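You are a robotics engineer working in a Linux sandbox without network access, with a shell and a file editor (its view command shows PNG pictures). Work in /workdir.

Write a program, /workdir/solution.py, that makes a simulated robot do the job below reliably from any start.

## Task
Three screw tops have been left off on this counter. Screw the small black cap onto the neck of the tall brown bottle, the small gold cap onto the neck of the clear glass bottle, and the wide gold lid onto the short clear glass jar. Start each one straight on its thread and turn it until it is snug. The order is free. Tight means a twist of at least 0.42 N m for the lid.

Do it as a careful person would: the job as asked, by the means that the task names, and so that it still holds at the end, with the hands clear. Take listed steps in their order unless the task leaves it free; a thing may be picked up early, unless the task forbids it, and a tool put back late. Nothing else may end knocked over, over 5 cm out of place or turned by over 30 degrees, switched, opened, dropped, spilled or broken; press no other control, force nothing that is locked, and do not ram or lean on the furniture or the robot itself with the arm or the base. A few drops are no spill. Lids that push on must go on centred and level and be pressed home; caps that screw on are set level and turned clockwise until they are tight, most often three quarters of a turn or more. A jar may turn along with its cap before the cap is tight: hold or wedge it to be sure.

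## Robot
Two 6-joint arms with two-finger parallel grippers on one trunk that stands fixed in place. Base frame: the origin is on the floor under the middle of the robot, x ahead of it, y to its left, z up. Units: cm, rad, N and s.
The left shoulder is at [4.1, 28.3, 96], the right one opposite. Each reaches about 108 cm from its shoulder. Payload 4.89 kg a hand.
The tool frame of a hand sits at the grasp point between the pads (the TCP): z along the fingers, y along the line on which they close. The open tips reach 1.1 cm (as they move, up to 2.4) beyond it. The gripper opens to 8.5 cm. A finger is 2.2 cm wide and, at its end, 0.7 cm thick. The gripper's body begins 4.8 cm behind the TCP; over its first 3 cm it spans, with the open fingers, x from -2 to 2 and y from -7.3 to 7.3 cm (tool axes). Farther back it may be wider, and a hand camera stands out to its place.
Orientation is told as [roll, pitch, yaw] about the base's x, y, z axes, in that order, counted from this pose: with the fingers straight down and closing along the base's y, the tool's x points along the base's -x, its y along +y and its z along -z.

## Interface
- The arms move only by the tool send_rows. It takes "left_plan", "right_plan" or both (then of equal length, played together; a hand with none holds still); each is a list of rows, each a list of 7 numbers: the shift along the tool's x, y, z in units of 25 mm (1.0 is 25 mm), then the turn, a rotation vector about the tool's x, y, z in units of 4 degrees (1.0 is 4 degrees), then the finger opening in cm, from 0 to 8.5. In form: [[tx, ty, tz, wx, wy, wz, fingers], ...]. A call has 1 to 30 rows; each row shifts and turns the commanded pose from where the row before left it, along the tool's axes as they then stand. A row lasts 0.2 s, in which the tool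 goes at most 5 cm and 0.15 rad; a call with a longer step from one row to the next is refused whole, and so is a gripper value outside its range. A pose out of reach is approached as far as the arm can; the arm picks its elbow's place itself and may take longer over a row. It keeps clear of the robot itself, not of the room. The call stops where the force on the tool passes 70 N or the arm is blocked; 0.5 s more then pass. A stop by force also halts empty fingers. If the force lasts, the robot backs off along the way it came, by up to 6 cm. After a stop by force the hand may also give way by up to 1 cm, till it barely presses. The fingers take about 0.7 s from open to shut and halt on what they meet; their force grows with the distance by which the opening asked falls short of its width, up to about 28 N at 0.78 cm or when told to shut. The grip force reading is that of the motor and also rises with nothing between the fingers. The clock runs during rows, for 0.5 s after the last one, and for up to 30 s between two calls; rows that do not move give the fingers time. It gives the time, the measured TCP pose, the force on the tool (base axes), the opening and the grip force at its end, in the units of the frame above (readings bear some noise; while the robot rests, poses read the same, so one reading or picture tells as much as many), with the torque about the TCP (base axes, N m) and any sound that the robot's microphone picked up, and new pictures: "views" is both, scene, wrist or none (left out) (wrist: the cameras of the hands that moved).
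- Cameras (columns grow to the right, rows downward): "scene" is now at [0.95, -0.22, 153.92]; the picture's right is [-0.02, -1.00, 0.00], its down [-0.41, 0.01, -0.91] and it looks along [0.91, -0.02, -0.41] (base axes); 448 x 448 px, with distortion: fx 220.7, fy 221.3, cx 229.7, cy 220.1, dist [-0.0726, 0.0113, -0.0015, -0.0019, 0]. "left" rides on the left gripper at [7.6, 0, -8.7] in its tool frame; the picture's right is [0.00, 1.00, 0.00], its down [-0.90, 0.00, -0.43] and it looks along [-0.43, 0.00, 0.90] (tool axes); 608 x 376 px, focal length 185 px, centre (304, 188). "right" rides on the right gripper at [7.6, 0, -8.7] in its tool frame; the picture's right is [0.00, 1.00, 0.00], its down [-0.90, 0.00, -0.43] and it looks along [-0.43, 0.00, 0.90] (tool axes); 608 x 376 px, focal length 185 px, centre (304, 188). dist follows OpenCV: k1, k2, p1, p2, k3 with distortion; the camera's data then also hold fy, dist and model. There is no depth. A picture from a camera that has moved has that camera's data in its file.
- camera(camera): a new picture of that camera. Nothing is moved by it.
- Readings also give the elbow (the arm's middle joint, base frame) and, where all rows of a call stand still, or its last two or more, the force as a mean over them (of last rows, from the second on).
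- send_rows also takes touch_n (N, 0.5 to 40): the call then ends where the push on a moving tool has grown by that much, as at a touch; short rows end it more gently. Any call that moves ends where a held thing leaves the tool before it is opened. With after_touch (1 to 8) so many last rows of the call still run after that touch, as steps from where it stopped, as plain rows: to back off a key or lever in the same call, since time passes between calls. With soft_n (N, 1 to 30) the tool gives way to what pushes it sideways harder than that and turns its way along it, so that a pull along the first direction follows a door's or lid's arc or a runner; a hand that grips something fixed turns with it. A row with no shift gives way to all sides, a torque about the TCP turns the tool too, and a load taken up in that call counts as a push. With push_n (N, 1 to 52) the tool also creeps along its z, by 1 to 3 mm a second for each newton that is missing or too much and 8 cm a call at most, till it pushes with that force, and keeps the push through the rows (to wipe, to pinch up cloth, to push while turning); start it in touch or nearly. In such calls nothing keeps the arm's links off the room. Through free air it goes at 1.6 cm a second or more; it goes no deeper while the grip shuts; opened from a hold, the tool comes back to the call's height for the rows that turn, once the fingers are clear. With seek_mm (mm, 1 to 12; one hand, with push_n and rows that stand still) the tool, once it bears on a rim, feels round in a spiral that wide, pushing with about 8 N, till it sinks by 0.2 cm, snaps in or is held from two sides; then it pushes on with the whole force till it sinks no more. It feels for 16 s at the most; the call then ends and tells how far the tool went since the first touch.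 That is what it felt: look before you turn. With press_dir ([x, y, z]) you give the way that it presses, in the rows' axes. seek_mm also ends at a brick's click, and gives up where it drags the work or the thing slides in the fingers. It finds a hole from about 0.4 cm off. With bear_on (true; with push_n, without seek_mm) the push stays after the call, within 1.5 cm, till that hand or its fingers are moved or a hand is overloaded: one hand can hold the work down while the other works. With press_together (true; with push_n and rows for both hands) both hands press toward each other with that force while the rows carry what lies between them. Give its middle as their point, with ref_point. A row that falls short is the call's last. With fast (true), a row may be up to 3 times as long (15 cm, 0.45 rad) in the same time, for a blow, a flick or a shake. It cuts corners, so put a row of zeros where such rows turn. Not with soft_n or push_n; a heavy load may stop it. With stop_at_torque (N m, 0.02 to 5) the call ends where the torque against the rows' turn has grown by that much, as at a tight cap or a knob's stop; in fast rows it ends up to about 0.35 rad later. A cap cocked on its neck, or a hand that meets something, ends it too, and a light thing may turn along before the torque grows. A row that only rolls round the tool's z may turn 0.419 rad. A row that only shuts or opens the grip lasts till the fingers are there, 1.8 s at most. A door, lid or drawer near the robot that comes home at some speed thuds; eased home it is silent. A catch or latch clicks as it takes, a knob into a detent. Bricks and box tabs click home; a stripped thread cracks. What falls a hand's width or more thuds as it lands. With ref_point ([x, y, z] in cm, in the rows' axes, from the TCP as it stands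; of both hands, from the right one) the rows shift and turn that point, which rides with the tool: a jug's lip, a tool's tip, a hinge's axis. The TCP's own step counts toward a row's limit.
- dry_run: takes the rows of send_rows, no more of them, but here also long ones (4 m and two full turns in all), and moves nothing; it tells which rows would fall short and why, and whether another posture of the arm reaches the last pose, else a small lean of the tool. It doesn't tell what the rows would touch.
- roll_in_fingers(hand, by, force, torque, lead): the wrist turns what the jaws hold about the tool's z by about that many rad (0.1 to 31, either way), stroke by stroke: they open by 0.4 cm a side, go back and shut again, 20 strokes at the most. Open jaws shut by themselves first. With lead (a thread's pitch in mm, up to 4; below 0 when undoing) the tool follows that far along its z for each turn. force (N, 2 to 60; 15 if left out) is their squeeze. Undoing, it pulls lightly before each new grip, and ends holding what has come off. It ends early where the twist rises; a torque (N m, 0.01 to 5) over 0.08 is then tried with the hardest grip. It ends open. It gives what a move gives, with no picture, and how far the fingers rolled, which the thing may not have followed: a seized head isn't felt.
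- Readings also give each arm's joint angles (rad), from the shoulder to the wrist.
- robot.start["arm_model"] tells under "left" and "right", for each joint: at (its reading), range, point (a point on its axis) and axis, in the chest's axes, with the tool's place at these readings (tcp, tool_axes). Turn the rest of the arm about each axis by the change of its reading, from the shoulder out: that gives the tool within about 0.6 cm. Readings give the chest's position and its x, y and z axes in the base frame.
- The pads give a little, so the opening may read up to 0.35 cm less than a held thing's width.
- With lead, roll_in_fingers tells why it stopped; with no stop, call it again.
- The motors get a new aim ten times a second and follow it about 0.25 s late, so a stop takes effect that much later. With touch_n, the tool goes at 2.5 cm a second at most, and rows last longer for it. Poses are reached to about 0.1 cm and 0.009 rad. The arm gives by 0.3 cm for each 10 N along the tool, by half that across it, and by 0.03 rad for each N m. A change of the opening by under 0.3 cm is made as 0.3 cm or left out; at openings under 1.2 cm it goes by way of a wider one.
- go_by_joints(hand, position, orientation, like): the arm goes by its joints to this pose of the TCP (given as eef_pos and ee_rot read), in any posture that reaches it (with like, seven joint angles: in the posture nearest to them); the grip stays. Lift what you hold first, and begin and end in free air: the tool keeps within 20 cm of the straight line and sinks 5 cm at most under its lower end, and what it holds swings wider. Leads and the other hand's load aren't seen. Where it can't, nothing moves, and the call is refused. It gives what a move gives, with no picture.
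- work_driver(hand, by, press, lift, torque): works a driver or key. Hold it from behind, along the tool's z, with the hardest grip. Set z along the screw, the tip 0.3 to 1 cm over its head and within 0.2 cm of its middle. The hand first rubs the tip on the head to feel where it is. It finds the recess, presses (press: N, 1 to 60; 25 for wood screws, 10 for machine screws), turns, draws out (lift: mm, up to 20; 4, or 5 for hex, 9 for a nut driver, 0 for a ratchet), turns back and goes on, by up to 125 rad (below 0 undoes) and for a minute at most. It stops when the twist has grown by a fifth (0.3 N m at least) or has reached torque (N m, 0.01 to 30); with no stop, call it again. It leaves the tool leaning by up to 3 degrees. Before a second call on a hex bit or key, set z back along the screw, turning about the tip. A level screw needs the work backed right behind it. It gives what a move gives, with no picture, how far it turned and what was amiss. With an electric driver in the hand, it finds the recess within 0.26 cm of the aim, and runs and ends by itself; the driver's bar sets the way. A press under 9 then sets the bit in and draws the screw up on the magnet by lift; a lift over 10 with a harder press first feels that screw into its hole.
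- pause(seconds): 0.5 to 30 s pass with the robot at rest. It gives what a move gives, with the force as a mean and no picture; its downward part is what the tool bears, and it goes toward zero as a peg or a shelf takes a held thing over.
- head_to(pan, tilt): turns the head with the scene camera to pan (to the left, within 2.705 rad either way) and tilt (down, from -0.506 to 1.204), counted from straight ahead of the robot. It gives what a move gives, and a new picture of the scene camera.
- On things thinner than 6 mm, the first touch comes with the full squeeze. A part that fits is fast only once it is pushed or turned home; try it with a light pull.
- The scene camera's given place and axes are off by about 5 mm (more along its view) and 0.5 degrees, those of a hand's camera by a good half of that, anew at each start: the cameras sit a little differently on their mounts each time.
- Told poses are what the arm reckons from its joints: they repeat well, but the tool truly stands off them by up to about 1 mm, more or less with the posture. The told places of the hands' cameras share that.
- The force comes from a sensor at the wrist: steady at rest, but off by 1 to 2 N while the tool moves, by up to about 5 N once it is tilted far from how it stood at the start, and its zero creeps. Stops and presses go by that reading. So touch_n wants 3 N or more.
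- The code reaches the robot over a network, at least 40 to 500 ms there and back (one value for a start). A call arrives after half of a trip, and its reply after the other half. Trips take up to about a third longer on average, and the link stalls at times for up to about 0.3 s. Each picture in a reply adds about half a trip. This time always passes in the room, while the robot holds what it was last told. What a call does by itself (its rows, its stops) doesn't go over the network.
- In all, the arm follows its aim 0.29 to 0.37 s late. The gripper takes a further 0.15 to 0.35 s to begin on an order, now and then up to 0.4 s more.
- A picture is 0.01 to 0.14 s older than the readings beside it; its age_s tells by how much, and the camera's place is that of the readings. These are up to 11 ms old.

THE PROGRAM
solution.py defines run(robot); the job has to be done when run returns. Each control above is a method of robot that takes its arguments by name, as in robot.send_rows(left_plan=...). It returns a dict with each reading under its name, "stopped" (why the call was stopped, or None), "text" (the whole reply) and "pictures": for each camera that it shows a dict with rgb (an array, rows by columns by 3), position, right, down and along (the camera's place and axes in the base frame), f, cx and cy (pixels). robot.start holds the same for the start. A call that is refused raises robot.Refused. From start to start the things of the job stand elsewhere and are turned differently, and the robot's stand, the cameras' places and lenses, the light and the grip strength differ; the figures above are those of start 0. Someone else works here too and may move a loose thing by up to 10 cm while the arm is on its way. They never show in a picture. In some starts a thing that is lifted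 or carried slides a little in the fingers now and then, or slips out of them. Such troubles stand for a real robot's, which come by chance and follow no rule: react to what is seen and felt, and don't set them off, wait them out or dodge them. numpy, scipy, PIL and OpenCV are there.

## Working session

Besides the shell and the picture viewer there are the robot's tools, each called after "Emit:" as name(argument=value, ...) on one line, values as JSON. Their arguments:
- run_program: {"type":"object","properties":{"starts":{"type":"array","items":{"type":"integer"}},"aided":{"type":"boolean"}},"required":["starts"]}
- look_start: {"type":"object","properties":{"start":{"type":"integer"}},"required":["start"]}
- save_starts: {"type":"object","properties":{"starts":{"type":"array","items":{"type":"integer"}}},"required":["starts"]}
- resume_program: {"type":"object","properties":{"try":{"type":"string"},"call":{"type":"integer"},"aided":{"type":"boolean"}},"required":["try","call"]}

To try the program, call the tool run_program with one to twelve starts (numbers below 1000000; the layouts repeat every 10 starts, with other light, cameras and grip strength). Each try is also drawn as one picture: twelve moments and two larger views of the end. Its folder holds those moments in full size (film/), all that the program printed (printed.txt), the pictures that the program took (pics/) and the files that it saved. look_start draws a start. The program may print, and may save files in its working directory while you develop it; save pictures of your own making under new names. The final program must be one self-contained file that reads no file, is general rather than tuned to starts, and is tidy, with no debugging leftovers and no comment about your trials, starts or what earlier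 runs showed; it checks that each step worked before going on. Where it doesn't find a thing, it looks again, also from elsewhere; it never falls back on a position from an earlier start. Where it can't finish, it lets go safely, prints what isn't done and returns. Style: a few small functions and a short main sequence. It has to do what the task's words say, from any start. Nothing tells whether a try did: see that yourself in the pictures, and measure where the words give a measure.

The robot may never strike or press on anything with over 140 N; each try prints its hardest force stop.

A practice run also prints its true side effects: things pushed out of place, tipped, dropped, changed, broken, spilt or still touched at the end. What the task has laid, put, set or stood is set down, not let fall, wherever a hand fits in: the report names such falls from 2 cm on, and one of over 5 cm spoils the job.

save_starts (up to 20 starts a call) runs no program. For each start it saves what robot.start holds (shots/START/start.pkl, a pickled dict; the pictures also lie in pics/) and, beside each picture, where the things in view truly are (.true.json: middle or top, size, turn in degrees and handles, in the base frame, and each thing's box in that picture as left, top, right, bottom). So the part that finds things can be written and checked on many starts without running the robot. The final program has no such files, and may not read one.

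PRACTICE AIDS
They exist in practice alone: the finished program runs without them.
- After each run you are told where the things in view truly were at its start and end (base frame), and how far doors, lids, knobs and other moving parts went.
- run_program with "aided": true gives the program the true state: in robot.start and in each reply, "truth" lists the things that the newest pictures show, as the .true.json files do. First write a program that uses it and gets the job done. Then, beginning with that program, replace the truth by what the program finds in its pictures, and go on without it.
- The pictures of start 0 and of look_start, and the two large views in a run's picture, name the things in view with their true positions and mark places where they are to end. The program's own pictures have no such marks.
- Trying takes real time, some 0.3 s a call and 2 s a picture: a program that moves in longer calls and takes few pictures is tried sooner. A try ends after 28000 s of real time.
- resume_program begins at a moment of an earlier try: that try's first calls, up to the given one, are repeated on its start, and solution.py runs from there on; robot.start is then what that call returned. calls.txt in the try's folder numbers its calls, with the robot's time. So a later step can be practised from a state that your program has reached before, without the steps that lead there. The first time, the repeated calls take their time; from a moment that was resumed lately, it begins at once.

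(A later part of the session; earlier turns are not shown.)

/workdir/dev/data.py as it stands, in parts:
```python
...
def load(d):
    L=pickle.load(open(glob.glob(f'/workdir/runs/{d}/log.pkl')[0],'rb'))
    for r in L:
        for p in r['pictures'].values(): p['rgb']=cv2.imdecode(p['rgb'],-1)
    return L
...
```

```bash
cd /workdir && cat src/4_plan.py src/5_move.py
```

```text
# ---------------------------------------------------------------- planning

CELL = 1.5
STROKE = 60
OVER_ALL = 112.0
TOP_ROLLS = np.arange(-150, 151, 15.0)
HEADINGS = np.arange(-70, 71, 5.0)


@dataclass(frozen=True)
class Scene:
    """The feet of the job's things, the counter's front edge, the distance to all else, and the other arm."""
    feet: dict
    edge: float
    clutter: np.ndarray
    arm: np.ndarray = None

    def without(self, *things):
        return replace(self, feet={thing: foot for thing, foot in self.feet.items() if thing not in things})

    def after(self, route):
        return replace(self, feet={**self.feet, route.thing: route.path[-1]})


@dataclass(frozen=True)
class Route:
    """A low carry by one hand; the angles are its headings on a vessel and its rolls on a top."""
    hand: str
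    thing: Thing
    path: np.ndarray
    angles: np.ndarray
    cost: float

    @property
    def poses(self):
        return gripping(self.hand, self.thing, self.path, self.angles)


def opening(thing):
    return OPEN if thing.top else min(OPEN, 2 * thing.radius + 2)


def gripping(hand, thing, feet, angle):
    """The poses in which a hand holds a thing: a vessel from the side, a top from above."""
    if thing.top:
        height, short, lean = thing.grip
        return pose(feet + height * UP - short * level(angle), angle, lean, 180)
    return pose(feet + (0.4 + finger_reach(2 * thing.radius)) * UP, swing(hand, feet), 0, angle)


def way_in(hand, thing, grip):
    """The way to a grip: a pose high above, one just short of it, and the grip."""
    if thing.top:
        near = shifted(grip, -(thing.radius + 3.5) * level(grip[3]))
        return [shifted(near, (OVER_ALL + 4 - near[2]) * UP - 3 * level(grip[3])), near, grip]
    return [*(pointing_down(hand, np.r_[grip[:2], z], grip[5]) for z in (OVER_ALL, grip[2] + 5)), grip]


def crowding(scene, spheres):
    """The cost of each set of spheres for its nearness to things; infinite if it touches a known one."""
    centres, radii = spheres[..., :3], spheres[..., 3]

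    def penalty(distances, weight):
        room = (distances - radii).min(-1)
        return np.where(room > 0.3, weight * np.exp(-room), np.inf)

    rough = ndimage.map_coordinates(scene.clutter, np.moveaxis(centres - MAP_CORNER, -1, 0), order=1, mode='nearest')
    cost = 8 * np.exp(-np.maximum((rough - radii).min(-1), -1))
    for thing, foot in scene.feet.items():
        beside, above = apart(centres, foot), centres[..., 2] - COUNTER
        distances = [np.hypot(np.maximum(beside - radius, 0), np.maximum(above - height, 0)) for radius, height in thing.columns]
        cost += penalty(np.min(distances, 0), 10 if thing.top else 3)
    if scene.arm is not None:
        cost += penalty((np.linalg.norm(centres[..., None, :] - scene.arm[:, :3], axis=-1) - scene.arm[:, 3]).min(-1), 10)
    return cost


def strain(scene, hand, poses, gap):
    """The cost of each pose for reach and for room; infinite if the arm cannot take it."""
    joints, stretch, _ = posture(hand, poses)
    twist = np.abs(np.abs(joints[..., 5]) - np.pi / 2)
    fine = (stretch > 0.3) & (twist < 1.0) & (sideways(poses) | (np.abs(poses[..., 5]) < ROLL_LIMIT))
    cost = np.full(fine.shape, np.inf)
    if fine.any():
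        cost[fine] = crowding(scene, body(hand, poses[fine], gap)) + 4 * np.exp(-stretch[fine] / 1.5) + twist[fine] ** 2
    return cost


def footprint(thing, feet):
    return np.concatenate([feet + UP, np.full(feet.shape[:-1] + (1,), thing.radius)], -1)[..., None, :]


def cheapest_paths(cost, start, entry, turning):
    """Path costs and predecessors on a grid of angle, x and y, from a spot entered at a cost per angle."""
    index = np.arange(cost.size).reshape(cost.shape)
    links = [(np.full(len(entry), cost.size), index[:, start[0], start[1]], entry + 1e-6)]
    moves = [(np.s_[:, 1:], np.s_[:, :-1], 1), (np.s_[:, :, 1:], np.s_[:, :, :-1], 1),
             (np.s_[:, 1:, 1:], np.s_[:, :-1, :-1], 1.41), (np.s_[:, 1:, :-1], np.s_[:, :-1, 1:], 1.41)]
    for here, there, length in moves + turning * [(np.s_[1:], np.s_[:-1], 3)]:
        links.append((index[here], index[there], length * CELL * 0.1 * (1 + cost[here] + cost[there])))
    heads, tails, weights = (np.concatenate([np.ravel(part) for part in parts]) for parts in zip(*links))
    graph = sparse.csr_matrix((weights, (heads, tails)), shape=(cost.size + 1,) * 2)
    return sparse.csgraph.dijkstra(graph, False, cost.size, return_predecessors=True)


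def find_route(scene, hand, thing, goal_cost, turning=False):
    """The cheapest carry of a thing to a spot, with goal_cost(feet, angles) added; None if there is none."""
    start, scene = scene.feet[thing], scene.without(thing)

    def access(foot, angle):
        way = way_in(hand, thing, gripping(hand, thing, foot, angle))
        return strain(scene, hand, between(way, 3), opening(thing)).max()

    angles = HEADINGS if thing.top else TOP_ROLLS
    entry = np.array([access(start, angle) for angle in angles])
    useful = ndimage.maximum_filter1d(entry < 40, 9 if turning else 1)
    angles, entry = angles[useful], entry[useful]
    if not len(angles):
        return None
    steps = CELL * np.arange(-70, 71)
    xs = start[0] + steps[(start[0] + steps > scene.edge + 2) & (start[0] + steps < 108) | (steps == 0)]
    ys = start[1] + steps[(np.abs(start[1] + steps) < 50) | (steps == 0)]
    feet = grid(xs, ys, [COUNTER])
    ground = crowding(scene, footprint(thing, feet)) + 2 * np.exp(1.5 * (scene.edge + thing.radius + 1.5 - feet[:, 0]))
    cost = ground + strain(scene, hand, gripping(hand, thing, feet, angles[:, None]), 2 * thing.radius)
    first = np.sum(xs < start[0]), np.sum(ys < start[1])
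    total, before = cheapest_paths(cost.reshape(-1, len(xs), len(ys)), first, entry, turning)
    ends = np.flatnonzero(total[:-1] < 60)
    layer, cell = np.divmod(ends, len(feet))
    total = total[ends] + ground[cell] + goal_cost(feet[cell], angles[layer])
    ranked = [(total[i] + access(feet[cell[i]], angles[layer[i]]), i) for i in np.argsort(total)[:60]]
    best, choice = min(ranked, default=(np.inf, None))
    if best > 80:
        return None
    nodes = [ends[choice]]
    while before[nodes[0]] != cost.size:
        nodes.insert(0, before[nodes[0]])
    layer, cell = np.divmod(nodes, len(feet))
    path = np.c_[feet[cell], angles[layer]]
    path[1:-1] = (path[:-2] + path[1:-1] + path[2:]) / 3
    return Route(hand, thing, path[:, :3], path[:, 3], best)


def screwing(hand, vessel, feet, heading, rise, turn=0):
    """The poses of the screwing hand on a top, with its camera turned away from the holding hand."""
    tcp = feet + (vessel.height - 0.7 + finger_reach(2 * vessel.top.radius) + rise) * UP
    facing = swing(hand, feet)
    return pose(tcp, facing, 0, (facing - heading) % 360 - 180 + turn)


def work_cost(scene, hand, vessel, feet, headings):
    """How hard it is for a hand to screw on the top with the vessel held at each foot and heading."""
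    poses = [screwing(hand, vessel, feet, headings, *place) for place in ((4, 0), (0, -STROKE / 2), (0, STROKE / 2))]
    cost = strain(scene.without(vessel, vessel.top), hand, np.array(poses), opening(vessel.top)).max(0)
    return cost + 3 * np.exp(vessel.radius + 5.5 - apart(feet, scene.feet[vessel.top])) if vessel.top in scene.feet else cost


def plan_fetch(scene, route):
    """The cost and the way of the screwing hand from its rest over the held vessel to the top's grip."""
    hand, vessel = OTHER[route.hand], route.thing
    above = screwing(hand, vessel, route.path[-1], route.angles[-1], 4)
    scene = replace(scene.after(route), arm=body(route.hand, route.poses[-1], 2 * vessel.radius))
    high = pointing_down(hand, np.r_[above[:2], max(OVER_ALL, above[2])], above[5])
    options = []
    for roll in TOP_ROLLS:
        _, near, grip = way_in(hand, vessel.top, gripping(hand, vessel.top, scene.feet[vessel.top], roll))
        for z in {above[2], high[2], high[2] + 4}:
            over, raised = (pointing_down(hand, np.r_[place[:2], z], place[5]) for place in (above, grip))
            way = [resting(hand), high, over, raised, near, grip]
            steps = between(way, 3)
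            cost = strain(scene.without(vessel.top), hand, steps, opening(vessel.top)).max()
            options.append((cost + 0.01 * len(steps) + 0.1 * (z - above[2]), way))
    return min(options, key=lambda option: option[0])


def pick_cost(scene, hand, top, feet):
    """How hard it is for a hand to pick up a top from each foot."""
    spots, which = np.unique(feet, axis=0, return_inverse=True)
    poses = gripping(hand, top, spots[:, None], TOP_ROLLS[::2])
    return strain(scene.without(top), hand, poses, opening(top)).min(1)[which]


def plan_aside(scene, thing, route):
    """The cheapest carry that takes a thing out of the way of a job's route and of its screwing hand."""
    screwer, vessel = OTHER[route.hand], route.thing
    holder = body(route.hand, np.r_[between(way_in(route.hand, vessel, route.poses[0]), 3), route.poses], OPEN)
    worker = body(screwer, screwing(screwer, vessel, route.path[-1], route.angles[-1], 0), OPEN)
    swept = np.vstack([*holder, worker, footprint(vessel, route.path)[:, 0]])
    swept = swept[swept[:, 2] - swept[:, 3] < COUNTER + thing.height + 1]
    at_work = replace(scene.after(route), arm=holder[-1])

    def goal_cost(feet, _):
        spots, which = np.unique(feet, axis=0, return_inverse=True)
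        cost = 20 * np.exp(thing.radius - (apart(spots[:, None], swept) - swept[:, 3]).min(1))[which]
        return cost + pick_cost(at_work, screwer, thing, feet) if thing is vessel.top else cost

    return cheapest(find_route(scene, hand, thing, goal_cost) for hand in SIDE)


def cheapest(plans):
    return min(filter(None, plans), key=lambda plan: plan.cost, default=None)


@dataclass(frozen=True)
class Job:
    """The carries that clear the way, and the vessel's own route to where its top is screwed on."""
    clearing: list
    route: Route
    cost: float


def plan_job(scene, vessel, holder, aside, limit):
    """A job on a vessel with this hand holding it and these things carried aside; None if over the limit.

    A top beyond the screwing hand's reach is first passed to it by the other hand.
    """
    screwer, top, free = OTHER[holder], vessel.top, scene.without(*aside)
    passed = top in scene.feet and posture(screwer, gripping(screwer, top, scene.feet[top], 0))[1] < 1
    cost = sum(10 if thing.top else 4 for thing in aside) + 4 * passed
    if cost > limit or passed and top not in aside:
        return None
    route = find_route(free, holder, vessel, lambda *ends: work_cost(free, screwer, vessel, *ends), True)
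    if not route:
        return None
    clearing, cost = [], cost + route.cost
    for thing in aside:
        for passing in (True, False)[not (passed and thing is top):]:
            carry = cost < limit and (plan_aside(scene, thing, route) if not passing else find_route(
                scene, holder, top, lambda feet, _: pick_cost(scene, screwer, top, feet)))
            if not carry:
                return None
            scene, cost = scene.after(carry), cost + carry.cost
            clearing.append(carry)
    if top in scene.feet:
        cost += plan_fetch(scene, route)[0]
    return Job(clearing, route, cost) if cost < limit else None


def choose_job(scene, vessels):
    """The easiest job on any of the vessels; other things are carried aside only where it takes that."""
    best = None
    for count, enough in enumerate((12, 22, 40, 0)):
        for vessel, holder in product(vessels, SIDE):
            for aside in combinations(scene.without(vessel).feet, count):
                best = plan_job(scene, vessel, holder, aside, best.cost if best else 120) or best
        if best and best.cost < enough:
            break
    return best


def plan_return(scene, hand, vessel, home):
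    """A route that brings a vessel back to its place, or None."""
    route = find_route(scene, hand, vessel, lambda feet, _: np.where(apart(feet, home) < 3.5, 10 * apart(feet, home), np.inf))
    if route and apart(route.path[-1], home) < CELL:
        route.path[-1] = home
    return route


# ---------------------------------------------------------------- moving

class Arm:
    """One arm, with the pose and the opening that it was last told, and the thing that it holds."""

    def __init__(self, robot, hand):
        self.robot, self.hand = robot, hand
        self.gap, self.load, self.trail, self.mount = OPEN, None, [], None
        self.go_by_joints(resting(hand))

    def read(self, name):
        return np.array(self.reply[f'{self.hand}_{name}'])

    def measured(self):
        return self.read('eef_pos'), Rotation.from_euler('xyz', self.read('ee_rot')).as_matrix() @ FINGERS_DOWN

    def go_by_joints(self, goal):
        orientation = Rotation.from_matrix(tool_axes(goal) @ FINGERS_DOWN).as_euler('xyz')
        self.reply = self.robot.go_by_joints(hand=self.hand, position=goal[:3].tolist(), orientation=orientation.tolist(),
                                             like=posture(self.hand, goal)[0].tolist())
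        self.pose, self.aim = goal, self.measured()

    def send(self, steps, views='none', **options):
        """Sends one row for each pose; tells whether they all ran without a stop."""
        rows, aim = [], self.aim
        for step in steps:
            (tcp, axes), aim = aim, (step[:3], tool_axes(step))
            turn = Rotation.from_matrix(axes.T @ aim[1]).as_rotvec(degrees=True)
            rows.append(np.r_[(aim[0] - tcp) @ axes / 2.5, turn / 4, self.gap].tolist())
        self.reply = self.robot.send_rows(**{f'{self.hand}_plan': rows}, views=views, **options)
        tcp, axes = self.measured()
        if self.reply['stopped'] or 'push_n' in options or np.linalg.norm(tcp - aim[0]) > 1:
            errors = np.linalg.norm(steps[:, :3] - tcp, axis=1) + 10 * np.linalg.norm(tool_axes(steps) - axes, axis=(1, 2))
            self.pose, self.aim = np.r_[tcp, steps[errors.argmin(), 3:]], (tcp, axes)
            return False
        self.pose, self.aim = steps[-1], aim
        return True

    def follow(self, way, pace, turn=8, **options):
        """Goes along the poses at so many cm and degrees a row; tells whether it got there."""
        steps = between([self.pose, *way], pace, turn)
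        arrived = all(self.send(steps[i:i + 30], **options) for i in range(0, len(steps), 30))
        self.trail += [*way] if arrived else [self.pose]
        if self.load and not self.grips(self.load):
            lost, self.load = self.load, None
            raise Trouble(f'The {lost.name} slipped from the {self.hand} hand.')
        return arrived

    def move(self, *way, pace=4.5, turn=8):
        if not self.follow(way, pace, turn):
            raise Trouble(f"The {self.hand} arm was held up: {self.reply['stopped']}")

    def touches(self, goal, force=5):
        """Creeps to a pose; tells whether it was stopped by a touch, twice at the same place."""
        last = np.inf
        while not self.follow([goal], 0.5, touch_n=force):
            if np.linalg.norm(self.pose[:3] - last) < 0.15:
                return True
            last = self.pose[:3]
        return False

    def creep(self, goal):
        if self.touches(goal, 8):
            raise Trouble(f'The {self.hand} hand met something on its way.')

    def grips(self, thing):
        return abs(self.read('finger_gap') + 0.1 - 2 * thing.radius) < 0.3

    def open(self, gap):
        self.gap, self.load = gap, None
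        self.send(self.pose[None])

    def shut(self, thing):
        self.gap = 0
        self.send(self.pose[None])
        if not self.grips(thing):
            self.open(opening(thing))
            raise Trouble(f'The {self.hand} hand missed the {thing.name}.')
        self.load, self.trail = thing, [self.pose]

    def look(self):
        self.send(self.pose[None], 'wrist')
        return View(self.reply['pictures'][self.hand], self.mount)

    def rest(self, from_side=False):
        """From above the things, goes to wait in front of the counter with the wrist as wanted."""
        self.gap = OPEN
        self.move(resting(self.hand, sideways(self.pose)))
        if sideways(self.pose) != from_side:
            self.go_by_joints(resting(self.hand, from_side))
```

```bash
cd /workdir && cat src/6_job.py && cat dev/wrap.py dev/cheat.py dev/tail.py dev/data.py dev/show.py dev/plans.py
```

```text
# ---------------------------------------------------------------- the steps of the job

LIFT = 1.0
TIGHT = 0.56
LOOKOUTS = (((71, 38, 118), 0, 25), ((71, 13, 118), 0, 25), ((80, 26, 122), -15, 20))


def survey(arms, tight):
    """Looks the counter over with both hands' cameras."""
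    views = []
    for arm in arms.values():
        arm.rest()
        side, taken = SIDE[arm.hand], []
        for (x, y, z), heading, lean in LOOKOUTS:
            arm.move(pose([x, y * side, z], heading * side, lean, 0))
            taken.append(arm.look())
        if arm.mount is None:
            arm.mount, _ = calibrate(taken, *arm.measured())
        for view in taken:
            view.remount(arm.mount)
        views += taken
        arm.rest()
    feet = find_things(views, tight)
    return Scene(feet, *map_counter(views, feet))


def take(arm, scene, thing, angle):
    """From above the things, closes the hand on one, looking again on the way; gives its foot."""
    foot = scene.feet[thing]
    capped = thing.top and thing.top not in scene.feet

    def way():
        return way_in(arm.hand, thing, gripping(arm.hand, thing, foot, angle))

    arm.gap = opening(thing)
    if apart(arm.pose, foot) > 1:
        arm.move(way()[0])
    foot = find_again(arm.look(), thing, foot, capped)
    if thing.top:
        arm.move((way()[0] + way()[1]) / 2)
        foot = find_again(arm.look(), thing, foot, capped)
    arm.creep(way()[1])
    foot = find_again(arm.look(), thing, foot, capped)
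    arm.move(way()[1])
    arm.creep(way()[2])
    arm.shut(thing)
    return foot


def carry(arm, poses):
    """Carries what the hand holds low over the counter, sets it down and lets go."""
    thing = arm.load
    if len(poses) > 1:
        arm.move(*shifted(np.array([arm.pose, *poses[1:]]), LIFT * UP), pace=1.6)
        arm.touches(shifted(poses[-1], -1.2 * UP))
    arm.open(opening(thing))
    arm.move(poses[-1])


def leave(arm, thing):
    """Takes the open hand away from a thing and up."""
    arm.move(*way_in(arm.hand, thing, arm.pose)[1::-1], pace=3)


def withdraw(arm):
    """Sets down what the hand holds, lets go and takes the hand up and back."""
    if arm.load:
        if arm.pose[2] > arm.trail[0][2] + 2:
            arm.move(*arm.trail[:0:-1], shifted(arm.trail[0], LIFT * UP))
        arm.touches(shifted(arm.pose, -(LIFT + 1.2) * UP))
    arm.open(OPEN if sideways(arm.pose) or not arm.load and not arm.gap else arm.gap or opening(arm.load))
    if sideways(arm.pose) and arm.pose[2] < OVER_ALL:
        arm.move(*way_in(arm.hand, VESSELS[-1], arm.pose)[1::-1], pace=3)
    elif arm.pose[2] < OVER_ALL + 4:
        arm.move(*(pointing_down(arm.hand, np.r_[arm.pose[:2], z], arm.pose[5]) for z in (arm.pose[2] + 4, max(arm.pose[2] + 4, OVER_ALL + 2))))
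    arm.rest(sideways(arm.pose))


def move_thing(arms, scene, route):
    arm = arms[route.hand]
    arm.rest(bool(route.thing.top))
    take(arm, scene, route.thing, route.angles[0])
    carry(arm, route.poses)
    leave(arm, route.thing)
    arm.rest(bool(route.thing.top))


def set_on(arm, vessel, foot, heading):
    """Lowers the held top on to the neck, lets it find the thread, and lets go."""
    seat = screwing(arm.hand, vessel, foot, heading, 0.2)
    arm.move(shifted(seat, 2.2 * UP))
    arm.look()
    arm.touches(shifted(seat, -1.0 * UP), 4)
    note('touch', arm.pose[2] - seat[2])
    if arm.pose[2] - seat[2] > 0.3:
        arm.send(np.array([arm.pose] * 3), push_n=8, seek_mm=5)
        note('seek', arm.pose[:3] - seat[:3], arm.reply['stopped'])
    arm.open(opening(vessel.top))
    arm.move(screwing(arm.hand, vessel, foot, heading, 4))


def tighten(arm, vessel, foot, heading):
    """Turns the top clockwise, stroke by stroke, until its twist shows that it is tight."""
    start, end = (screwing(arm.hand, vessel, foot, heading, 0, turn) for turn in (-STROKE / 2, STROKE / 2))
    gap, turned, free = 2 * vessel.top.radius + 1, 0, True
    arm.move(shifted(start, 4 * UP))
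    arm.creep(start)
    while free and turned < 720:
        arm.shut(vessel.top)
        free = arm.follow([end], 1, 7, stop_at_torque=0.2)
        turned += arm.pose[5] - start[5]
        note('stroke', turned, arm.read('ft_torque'), arm.read('wrist_force'))
        arm.open(gap)
        arm.move(start)
    zero, twist = arm.read('ft_torque')[2], 0
    arm.shut(vessel.top)
    while twist < TIGHT and arm.pose[5] < end[5]:
        arm.move(arm.pose + [0, 0, 0, 0, 0, np.clip((TIGHT - twist) / 0.03, 1.5, 8)])
        twist = arm.read('ft_torque')[2] - zero
        note('fine', arm.pose[5] - start[5], twist)
    arm.open(opening(vessel.top))
    arm.move(screwing(arm.hand, vessel, foot, heading, 4))


def do_job(arms, scene, job):
    for route in job.clearing:
        move_thing(arms, scene, route)
        scene = scene.after(route)
    route, vessel, heading = job.route, job.route.thing, job.route.angles[-1]
    holder, screwer = arms[route.hand], arms[OTHER[route.hand]]
    screwer.rest()
    holder.rest(True)
    route.path[0] = take(holder, scene, vessel, route.angles[0])
    carry(holder, route.poses)
    holder.shut(vessel)
    _, way = plan_fetch(scene, route)
    screwer.move(*way[1:3], screwing(screwer.hand, vessel, route.path[-1], heading, 4))
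    foot = find_again(screwer.look(), vessel, route.path[-1], False)
    screwer.move(*way[2:4])
    take(screwer, scene, vessel.top, way[-1][5])
    screwer.look()
    screwer.move(*way[4:1:-1], pace=2.5)
    set_on(screwer, vessel, foot, heading)
    find_again(screwer.look(), vessel, foot, True)
    tighten(screwer, vessel, foot, heading)
    find_again(screwer.look(), vessel, foot, True)
    screwer.move(way[1])
    screwer.rest()
    carry(holder, route.poses[::-1])
    leave(holder, vessel)
    holder.rest(True)


def run(robot):
    arms = {hand: Arm(robot, hand) for hand in SIDE}
    homes, tight = {}, set()
    for _ in range(8):
        try:
            scene = survey(arms, tight)
            homes = homes or scene.feet
            if len(tight) < len(VESSELS):
                job = choose_job(scene, [vessel for vessel in VESSELS if vessel not in tight])
                note('job', job)
                do_job(arms, scene, job)
                tight.add(job.route.thing)
                continue
            away = [vessel for vessel in VESSELS if apart(scene.feet[vessel], homes[vessel]) > 3]
            if not away:
                break
            move_thing(arms, scene, cheapest(plan_return(scene, hand, vessel, homes[vessel]) for hand in SIDE for vessel in away))
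        except Trouble as trouble:
            note('TROUBLE', trouble)
            for arm in sorted(arms.values(), key=lambda arm: sideways(arm.pose)):
                arm.look()
                note('true', {k: v for k, v in TRUE.items()})
                withdraw(arm)


# ================= dev wrapper (not part of the final program)
import pickle, traceback, sys
np.set_printoptions(precision=2, suppress=True, linewidth=220)
SIZE = {6.2: 'brown bottle', 6.6: 'clear bottle', 8.0: 'jar', 3.4: 'black cap', 4.0: 'gold cap', 6.8: 'gold lid'}
THINGS_ = {t.name: t for v in VESSELS for t in (v, v.top)}
LOG, TRUE, NOTES, CLOCK = [], {}, [], [0]


def note(*a):
    a = [f'{x.cost:.0f} ' + '; '.join(f"{r.hand} {r.thing.name} a={r.angles[0]:.0f}/{r.angles[-1]:.0f} {r.path[0][:2].round(0)}->{r.path[-1][:2].round(0)}" for r in [*x.clearing, x.route])
         if isinstance(x, Job) else round(float(x), 2) if isinstance(x, float) else x for x in a]
    NOTES.append(f'[{CLOCK[0]:.0f} #{len(LOG)}] ' + ' '.join(map(str, a)))


class Spy:
    def __init__(self, robot):
        self.robot, self.start = robot, robot.start
    def __getattr__(self, name):
        if name == 'Refused':
            return self.robot.Refused
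        def call(**kw):
            r = getattr(self.robot, name)(**kw)
            CLOCK[0] = r.get('clock', CLOCK[0])
            seen = {}
            for t in r.get('truth', []):
                if t['name'] in ('lid', 'almond oil bottle', 'gift bottle', 'empty salt jar') and r.get('pictures'):
                    seen[SIZE[t['size'][0]]] = np.array([*t['centre'][:2], t['foot_top_z'][0], t['tilt'], t['yaw']])
            TRUE.update(seen)
            if r.get('stopped') and 'as much as was asked' not in r['stopped'] and 'torque grew' not in r['stopped'] and 'seek_mm' not in kw:
                note('STOP', name, r['stopped'])
            extra = [l for l in r['text'].split('\n') if l and not l.startswith(('left', 'right', 'chest', 'head pan', 'clock', 'stopped in'))]
            if extra and not r.get('pictures'): note('TEXT', extra)
            if r.get('pictures'):
                pics = {k: {**p, 'rgb': cv2.imencode('.png', p['rgb'])[1]} for k, p in r['pictures'].items()}
                LOG.append({**{k: v for k, v in r.items() if k not in ('truth', 'text')}, 'pictures': pics, 'true': dict(TRUE), 'seen': list(seen),
                            'from': [f.name for f in traceback.extract_stack()[-5:-2]], 'ctx': {a.hand: (a.load and a.load.name, a.pose.copy(), a.mount) for a in ARMS}})
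                for a in ARMS:
                    if a.load and a.load.name in seen and a.hand in r['pictures']:
                        note('held', a.load.name, (seen[a.load.name][:3] - a.measured()[0]) @ a.measured()[1], 'tilt', seen[a.load.name][3])
            return r
        return call


ARMS = []
_init = Arm.__init__
def init(self, *a):
    _init(self, *a); ARMS.append(self)
Arm.__init__ = init


def find_things(views, tight):
    return {THINGS_[n]: np.r_[t[:2], COUNTER] for n, t in TRUE.items() if t[2] < COUNTER + 1}

def find_again(view, thing, foot, capped):
    t = TRUE[thing.name]
    LOG[-1]['ask'] = (thing.name, foot.copy(), bool(capped))
    if capped: note('capped', thing.name, t, TRUE[thing.top.name] - [*t[:3], 0, 0])
    if apart(t, foot) > 1.5: raise Trouble(f'{thing.name} moved by {t[:2] - foot[:2]}')
    return np.r_[t[:2], COUNTER]


_run = run
def run(robot):
    try:
        _run(Spy(robot))
    except Exception:
        note('CRASH', traceback.format_exc())
        print(traceback.format_exc()[-600:])
    finally:
        open('notes.txt', 'w').write('\n'.join(NOTES) + '\n')
        pickle.dump(LOG, open('log.pkl', 'wb'))
import pickle, glob, sys, time, numpy as np
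np.set_printoptions(precision=2, suppress=True, linewidth=200)
def src(*parts):
    g={}
    for p in sorted(glob.glob('/workdir/src/*.py')):
        if not parts or p.split('/')[-1][0] in parts: exec(compile(open(p).read(),p,'exec'),g)
    return g
SIZE={6.2:'brown bottle',6.6:'clear bottle',8.0:'jar',3.4:'black cap',4.0:'gold cap',6.8:'gold lid'}
def truths(r):
    T={}
    for t in r.get('truth',[]):
        if t['name'] in ('lid','almond oil bottle','gift bottle','empty salt jar'):
            T[SIZE[t['size'][0]]]=np.array([*t['centre'][:2],t['foot_top_z'][0]])
    return T
def survey(d):
    L=pickle.load(open(d+'/log.pkl','rb')); T={}
    for r in L: T.update(truths(r))
    return L,T
from scipy.spatial.transform import Rotation
def pose(r,h): return np.array(r[h+'_eef_pos']), Rotation.from_euler('xyz',r[h+'_ee_rot']).as_matrix()@np.diag([-1.,1,-1])
def calviews(G,L):
    V=[]; M={}
    for h in ('left','right'):
        rs=[r for r in L if h in r['pictures']]
        vs=[G['View'](r['pictures'][h],None) for r in rs]
        M[h],ok=G['calibrate'](vs,*pose(rs[-1],h))
        if not ok: print('CAL BAD',h,M[h])
        for v in vs: v.remount(M[h])
        V+=vs
    return V,M
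import cv2
def load(d):
    L=pickle.load(open(glob.glob(f'/workdir/runs/{d}/log.pkl')[0],'rb'))
    for r in L:
        for p in r['pictures'].values(): p['rgb']=cv2.imdecode(p['rgb'],-1)
    return L
def sheet(ims,cols,scale=1.0,out='/workdir/dev/m.png'):
    ims=[cv2.resize(np.ascontiguousarray(i),None,fx=scale,fy=scale,interpolation=cv2.INTER_CUBIC) for i in ims]
    while len(ims)%cols: ims.append(ims[0]*0)
    cv2.imwrite(out,np.vstack([np.hstack(ims[i:i+cols]) for i in range(0,len(ims),cols)])[...,::-1])
def pic(r,tag=''):
    h,p=next(iter(r['pictures'].items())); im=p['rgb'].copy(); cv2.putText(im,f'{tag} {h}',(3,14),0,.5,(255,255,0)); return im
from data import *
L=load(sys.argv[1]); ks=[int(k) for k in sys.argv[2].split(',')]
for k in ks:
    r=L[k]; h=list(r['pictures'])[0]; print(k,h,r['from'][-1],r[h+'_eef_pos'],r['ctx'][h][1][3:],r[h+'_wrist_force'],r[h+'_finger_gap'])
sheet([pic(L[k],k) for k in ks],int(sys.argv[3]) if len(sys.argv)>3 else 2,float(sys.argv[4]) if len(sys.argv)>4 else 1)
from data import *
G=src('1','2','3','4'); globals().update(G)
THINGS=[*VESSELS,*(v.top for v in VESSELS)]
S=pickle.load(open('scenes.pkl','rb'))
def rs(r): return f"{r.hand[0]} {r.thing.name} a={r.angles[0]:.0f}/{r.angles[-1]:.0f} {r.path[0][:2].round(0)}->{r.path[-1][:2].round(0)} n={len(r.path)} c={r.cost:.1f}"
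def simulate(scene,verbose=True):
    homes={v:scene.feet[v] for v in VESSELS}; todo=list(VESSELS); worst=0; moves=0
    while todo:
        t0=time.time(); job=choose_job(scene,todo)
        if not job:
            if verbose: print('   NO JOB',[v.name for v in todo])
            return None
        for r in job.clearing: scene=scene.after(r); moves+=1
        c,way=plan_fetch(scene,job.route)
        v=job.route.thing; scene=scene.without(v.top); todo.remove(v); back=1
        worst=max(worst,job.cost)
        if verbose: print(f'   {job.cost:.1f} [{time.time()-t0:.0f}s]',rs(job.route),f'fetch {c:.1f} roll {way[-1][5]:.0f} z {way[2][2]:.0f} wr {way[2][5]:.0f}','' if back else 'NOBACK',''.join('\n        first '+rs(r) for r in job.clearing))
    for _ in range(3):
        for v in VESSELS:
            if apart(scene.feet[v],homes[v])>3.5:
                r=cheapest(plan_return(scene,h,v,homes[v]) for h in SIDE)
                if r:
                    scene=scene.after(r)
                    if verbose: print('   return',rs(r))
    if any(apart(scene.feet[v],homes[v])>3.5 for v in VESSELS):
        if verbose: print('   NOT HOME')
        return None
    return worst,moves
if __name__=='__main__':
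    for k in map(int,sys.argv[1]):
        f,edge,cl=S[k]; print('layout',k)
        simulate(Scene({t:f[t.name] for t in THINGS},edge,cl))
```

```bash
cd /workdir/dev && ls ../runs && cat ../runs/012_start33/notes.txt | head -80 && python -c "
from data import *
L=load('012_start33')
for k,r in enumerate(L):
    h=list(r['pictures'])[0]; print(k,h,r['from'],r.get('ask',[''])[0], r['ctx'][h][0], r['ctx'][h][1])
"
```

```text
002_start0
003_start0
004_start0
005_start0
006_start0
007_start0
008_start0
009_start20
009_start21
009_start22
009_start23
009_start24
009_start25
009_start26
009_start27
009_start28
009_start29
010_start30
011_start30
012_start31
012_start32
012_start33
012_start34
012_start35
012_start36
012_start37
012_start38
012_start39
[32 #6] job 2 left clear bottle a=-35/-35 [ 80. -11.]->[ 80. -11.]
[94 #13] held gold cap [-0.01 -0.    2.54] tilt 0.0
[101 #14] held gold cap [0.   0.09 2.58] tilt 1.0
[105 #14] touch -0.18
[109 #15] capped clear bottle [ 80.5 -10.6  88.    0.  149. ] [ 0.   0.  11.8  0.  -9. ]
[119 #15] stroke 60.0 [0.07 0.01 0.05] [0.5 2.  0.5]
[128 #15] stroke 120.0 [ 0.07 -0.07  0.04] [-0.7  1.1  0.1]
[137 #15] stroke 180.0 [-0.05  0.    0.04] [-0.2  0.4  0.1]
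[147 #15] stroke 240.0 [0.01 0.04 0.03] [0.1 2.1 0. ]
[155 #15] stroke 253.33 [-0.05  0.01 -0.34] [0.9 1.2 0. ]
[161 #15] fine 8.0 0.48
[162 #15] fine 10.67 0.55
[164 #15] fine 12.17 0.58
[168 #16] capped clear bottle [ 80.4 -10.6  88.    0.  149. ] [ 0.   0.  11.6  0.  89. ]
[217 #22] job 16 left gold lid a=45/45 [81.  3.]->[87. 12.]; right jar a=45/45 [78. 30.]->[80. 28.]
[328 #31] held gold lid [ 0.15 -0.03  1.95] tilt 1.0
[334 #32] held gold lid [0.16 0.04 1.9 ] tilt 1.0
[338 #32] touch -0.07
[342 #33] capped jar [ 79.6  28.4  88.    0.  107. ] [ 0.   0.   7.4  0.  34. ]
[352 #33] stroke 60.0 [0.02 0.03 0.07] [-3.8  0.3  0.2]
[361 #33] stroke 120.0 [ 0.18 -0.04  0.05] [-2.1  0.7 -0.4]
[371 #33] stroke 180.0 [-0.04  0.03  0.06] [-1.   1.5 -0.4]
[380 #33] stroke 240.0 [-0.04 -0.02  0.06] [-2.2  0.8 -0.1]
[388 #33] stroke 246.67 [-0.06 -0.03 -0.32] [-1.1  1.2  0. ]
[395 #33] fine 8.0 0.45
[396 #33] fine 11.67 0.54
[397 #33] fine 13.17 0.6
[402 #34] capped jar [ 79.7  28.4  88.    0.  106. ] [  0.    0.    7.2   0.  134. ]
[456 #40] job 24 right clear bottle a=10/10 [ 80. -11.]->[ 83. -23.]; right brown bottle a=25/30 [102.   0.]->[79.  8.]
[468 #41] capped clear bottle [ 80.4 -10.6  88.    0.  149. ] [ 0.   0.  11.6  0.  89. ]
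[471 #42] capped clear bottle [ 80.4 -10.6  88.    0.  149. ] [ 0.   0.  11.6  0.  89. ]
[478 #43] capped clear bottle [ 80.4 -10.6  88.    0.  149. ] [ 0.   0.  11.6  0.  89. ]
[568 #50] held black cap [-0.19 -0.    2.73] tilt 0.0
[574 #51] held black cap [-0.17 -0.08  2.78] tilt 0.0
[578 #51] touch -0.04
[583 #52] capped brown bottle [79.4  7.9 88.   0.  14. ] [ 0.   0.  17.8  0.  -8. ]
[592 #52] stroke 60.0 [-0.06 -0.08  0.04] [-0.4  0.6 -0.2]
[601 #52] stroke 120.0 [-0.05 -0.01  0.03] [-0.5  0.7 -0.2]
[609 #52] stroke 180.0 [-0.03 -0.04  0.  ] [-0.3  0.5 -0.5]
[619 #52] stroke 240.0 [-0.05  0.    0.01] [-0.1  0.5 -0.6]
[626 #52] stroke 253.33 [-0.01 -0.05 -0.34] [-0.2  0.4 -0.5]
[632 #52] fine 8.0 0.54
[634 #52] fine 9.5 0.61
[638 #53] capped brown bottle [79.4  7.9 88.   0.  14. ] [ 0.   0.  17.6  0.  94. ]
[706 #60] capped clear bottle [ 83.5 -22.7  88.    0.  148. ] [ 0.   0.  11.6  0.  89. ]
[709 #61] capped clear bottle [ 83.5 -22.7  88.    0.  148. ] [ 0.   0.  11.6  0.  89. ]
[716 #62] capped clear bottle [ 83.5 -22.7  88.    0.  148. ] [ 0.   0.  11.6  0.  89. ]
0 left ['run', 'survey', 'look']  None [ 71.  38. 118.   0.  25.   0.]
1 left ['run', 'survey', 'look']  None [ 71.  13. 118.   0.  25.   0.]
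2 left ['run', 'survey', 'look']  None [ 80.  26. 122. -15.  20.   0.]
3 right ['run', 'survey', 'look']  None [ 71. -38. 118.  -0.  25.   0.]
4 right ['run', 'survey', 'look']  None [ 71. -13. 118.  -0.  25.   0.]
5 right ['run', 'survey', 'look']  None [ 80. -26. 122.  15.  20.   0.]
6 left ['do_job', 'take', 'look'] clear bottle None [ 72.29  -4.92 116.   -35.    84.   180.  ]
7 left ['do_job', 'take', 'look'] clear bottle None [ 73.52  -5.78 105.15 -35.    84.   180.  ]
8 left ['do_job', 'take', 'look'] clear bottle None [ 74.75  -6.64  94.3  -35.    84.   180.  ]
9 right ['run', 'do_job', 'look'] clear bottle None [  80.4   -10.6   106.33   13.37    0.   -131.63]
10 right ['do_job', 'take', 'look'] gold cap None [  82.    -23.    106.33    4.22    0.   -150.  ]
11 right ['do_job', 'take', 'look'] gold cap None [  82.    -23.     95.63    4.22    0.   -150.  ]
12 right ['run', 'do_job', 'look']  gold cap [  82.    -23.     90.63    4.22    0.   -150.  ]
13 right ['do_job', 'set_on', 'look']  gold cap [  80.5   -10.6   104.73   13.35    0.   -131.65]
14 right ['run', 'do_job', 'look'] clear bottle None [  80.5   -10.6   106.33   13.35    0.   -131.65]
15 right ['run', 'do_job', 'look'] clear bottle None [  80.5   -10.6   106.33   13.35    0.   -131.65]
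16 left ['run', 'survey', 'look']  None [ 71.  38. 118.   0.  25.   0.]
17 left ['run', 'survey', 'look']  None [ 71.  13. 118.   0.  25.   0.]
18 left ['run', 'survey', 'look']  None [ 80.  26. 122. -15.  20.   0.]
19 right ['run', 'survey', 'look']  None [ 71. -38. 118.  -0.  25.   0.]
20 right ['run', 'survey', 'look']  None [ 71. -13. 118.  -0.  25.   0.]
21 right ['run', 'survey', 'look']  None [ 80. -26. 122.  15.  20.   0.]
22 left ['move_thing', 'take', 'look'] gold lid None [ 81.     3.   112.   -18.39  10.    45.  ]
23 left ['move_thing', 'take', 'look'] gold lid None [ 81.     3.    95.06 -18.39   0.    45.  ]
24 right ['do_job', 'take', 'look'] jar None [ 70.39  21.99 116.    45.    77.   180.  ]
25 right ['do_job', 'take', 'look'] jar None [ 71.45  23.05 104.2   45.    77.   180.  ]
26 right ['do_job', 'take', 'look'] jar None [ 72.51  24.11  92.4   45.    77.   180.  ]
27 left ['run', 'do_job', 'look'] jar None [ 79.6   28.2  101.26  -0.35   0.   134.65]
28 left ['do_job', 'take', 'look'] gold lid None [ 87.    12.   101.26 -11.43   5.   150.  ]
29 left ['do_job', 'take', 'look'] gold lid None [ 87.    12.    95.06 -11.43   0.   150.  ]
30 left ['run', 'do_job', 'look']  gold lid [ 87.    12.    90.06 -11.43   0.   150.  ]
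31 left ['do_job', 'set_on', 'look']  gold lid [ 79.7   28.3   99.66  -0.27   0.   134.73]
32 left ['run', 'do_job', 'look'] jar None [ 79.7   28.3  101.26  -0.27   0.   134.73]
33 left ['run', 'do_job', 'look'] jar None [ 79.7   28.3  101.26  -0.27   0.   134.73]
34 left ['run', 'survey', 'look']  None [ 71.  38. 118.   0.  25.   0.]
35 left ['run', 'survey', 'look']  None [ 71.  13. 118.   0.  25.   0.]
36 left ['run', 'survey', 'look']  None [ 80.  26. 122. -15.  20.   0.]
37 right ['run', 'survey', 'look']  None [ 71. -38. 118.  -0.  25.   0.]
38 right ['run', 'survey', 'look']  None [ 71. -13. 118.  -0.  25.   0.]
39 right ['run', 'survey', 'look']  None [ 80. -26. 122.  15.  20.   0.]
40 right ['move_thing', 'take', 'look'] clear bottle None [ 70.65 -12.32 116.    10.    84.   180.  ]
41 right ['move_thing', 'take', 'look'] clear bottle None [ 72.13 -12.06 105.15  10.    84.   180.  ]
42 right ['move_thing', 'take', 'look'] clear bottle None [ 73.6 -11.8  94.3  10.   84.  180. ]
43 right ['do_job', 'take', 'look'] brown bottle None [ 93.17  -3.67 116.    25.    89.   180.  ]
44 right ['do_job', 'take', 'look'] brown bottle None [ 94.53  -3.04 106.5   25.    89.   180.  ]
45 right ['do_job', 'take', 'look'] brown bottle None [ 95.89  -2.4   97.    25.    89.   180.  ]
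46 left ['run', 'do_job', 'look'] brown bottle None [ 79.4    7.9  112.39 -15.42   0.   134.58]
47 left ['do_job', 'take', 'look'] black cap None [ 82.    18.   112.39  -7.88   0.   135.  ]
48 left ['do_job', 'take', 'look'] black cap None [ 82.    18.    95.69  -7.88   0.   135.  ]
49 left ['run', 'do_job', 'look']  black cap [ 82.    18.    90.69  -7.88   0.   135.  ]
50 left ['do_job', 'set_on', 'look']  black cap [ 79.4    7.9  110.79 -15.42   0.   134.58]
51 left ['run', 'do_job', 'look'] brown bottle None [ 79.4    7.9  112.39 -15.42   0.   134.58]
52 left ['run', 'do_job', 'look'] brown bottle None [ 79.4    7.9  112.39 -15.42   0.   134.58]
53 left ['run', 'survey', 'look']  None [ 71.  38. 118.   0.  25.   0.]
54 left ['run', 'survey', 'look']  None [ 71.  13. 118.   0.  25.   0.]
55 left ['run', 'survey', 'look']  None [ 80.  26. 122. -15.  20.   0.]
56 right ['run', 'survey', 'look']  None [ 71. -38. 118.  -0.  25.   0.]
57 right ['run', 'survey', 'look']  None [ 71. -13. 118.  -0.  25.   0.]
58 right ['run', 'survey', 'look']  None [ 80. -26. 122.  15.  20.   0.]
59 right ['move_thing', 'take', 'look'] clear bottle None [ 73.75 -24.42 116.    10.    84.   180.  ]
60 right ['move_thing', 'take', 'look'] clear bottle None [ 75.23 -24.16 105.15  10.    84.   180.  ]
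61 right ['move_thing', 'take', 'look'] clear bottle None [ 76.7 -23.9  94.3  10.   84.  180. ]
62 left ['run', 'survey', 'look']  None [ 71.  38. 118.   0.  25.   0.]
63 left ['run', 'survey', 'look']  None [ 71.  13. 118.   0.  25.   0.]
64 left ['run', 'survey', 'look']  None [ 80.  26. 122. -15.  20.   0.]
65 right ['run', 'survey', 'look']  None [ 71. -38. 118.  -0.  25.   0.]
66 right ['run', 'survey', 'look']  None [ 71. -13. 118.  -0.  25.   0.]
67 right ['run', 'survey', 'look']  None [ 80. -26. 122.  15.  20.   0.]
```

View /workdir/start0/pics/000_scene.png

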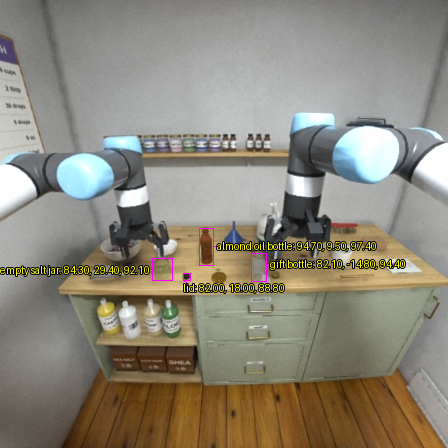

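```bash
cd /workdir/dev && python show.py 012_start33 6,7,8,9,10,11,12,13,14 3 1 >/dev/null
```

```text
(no output)
```

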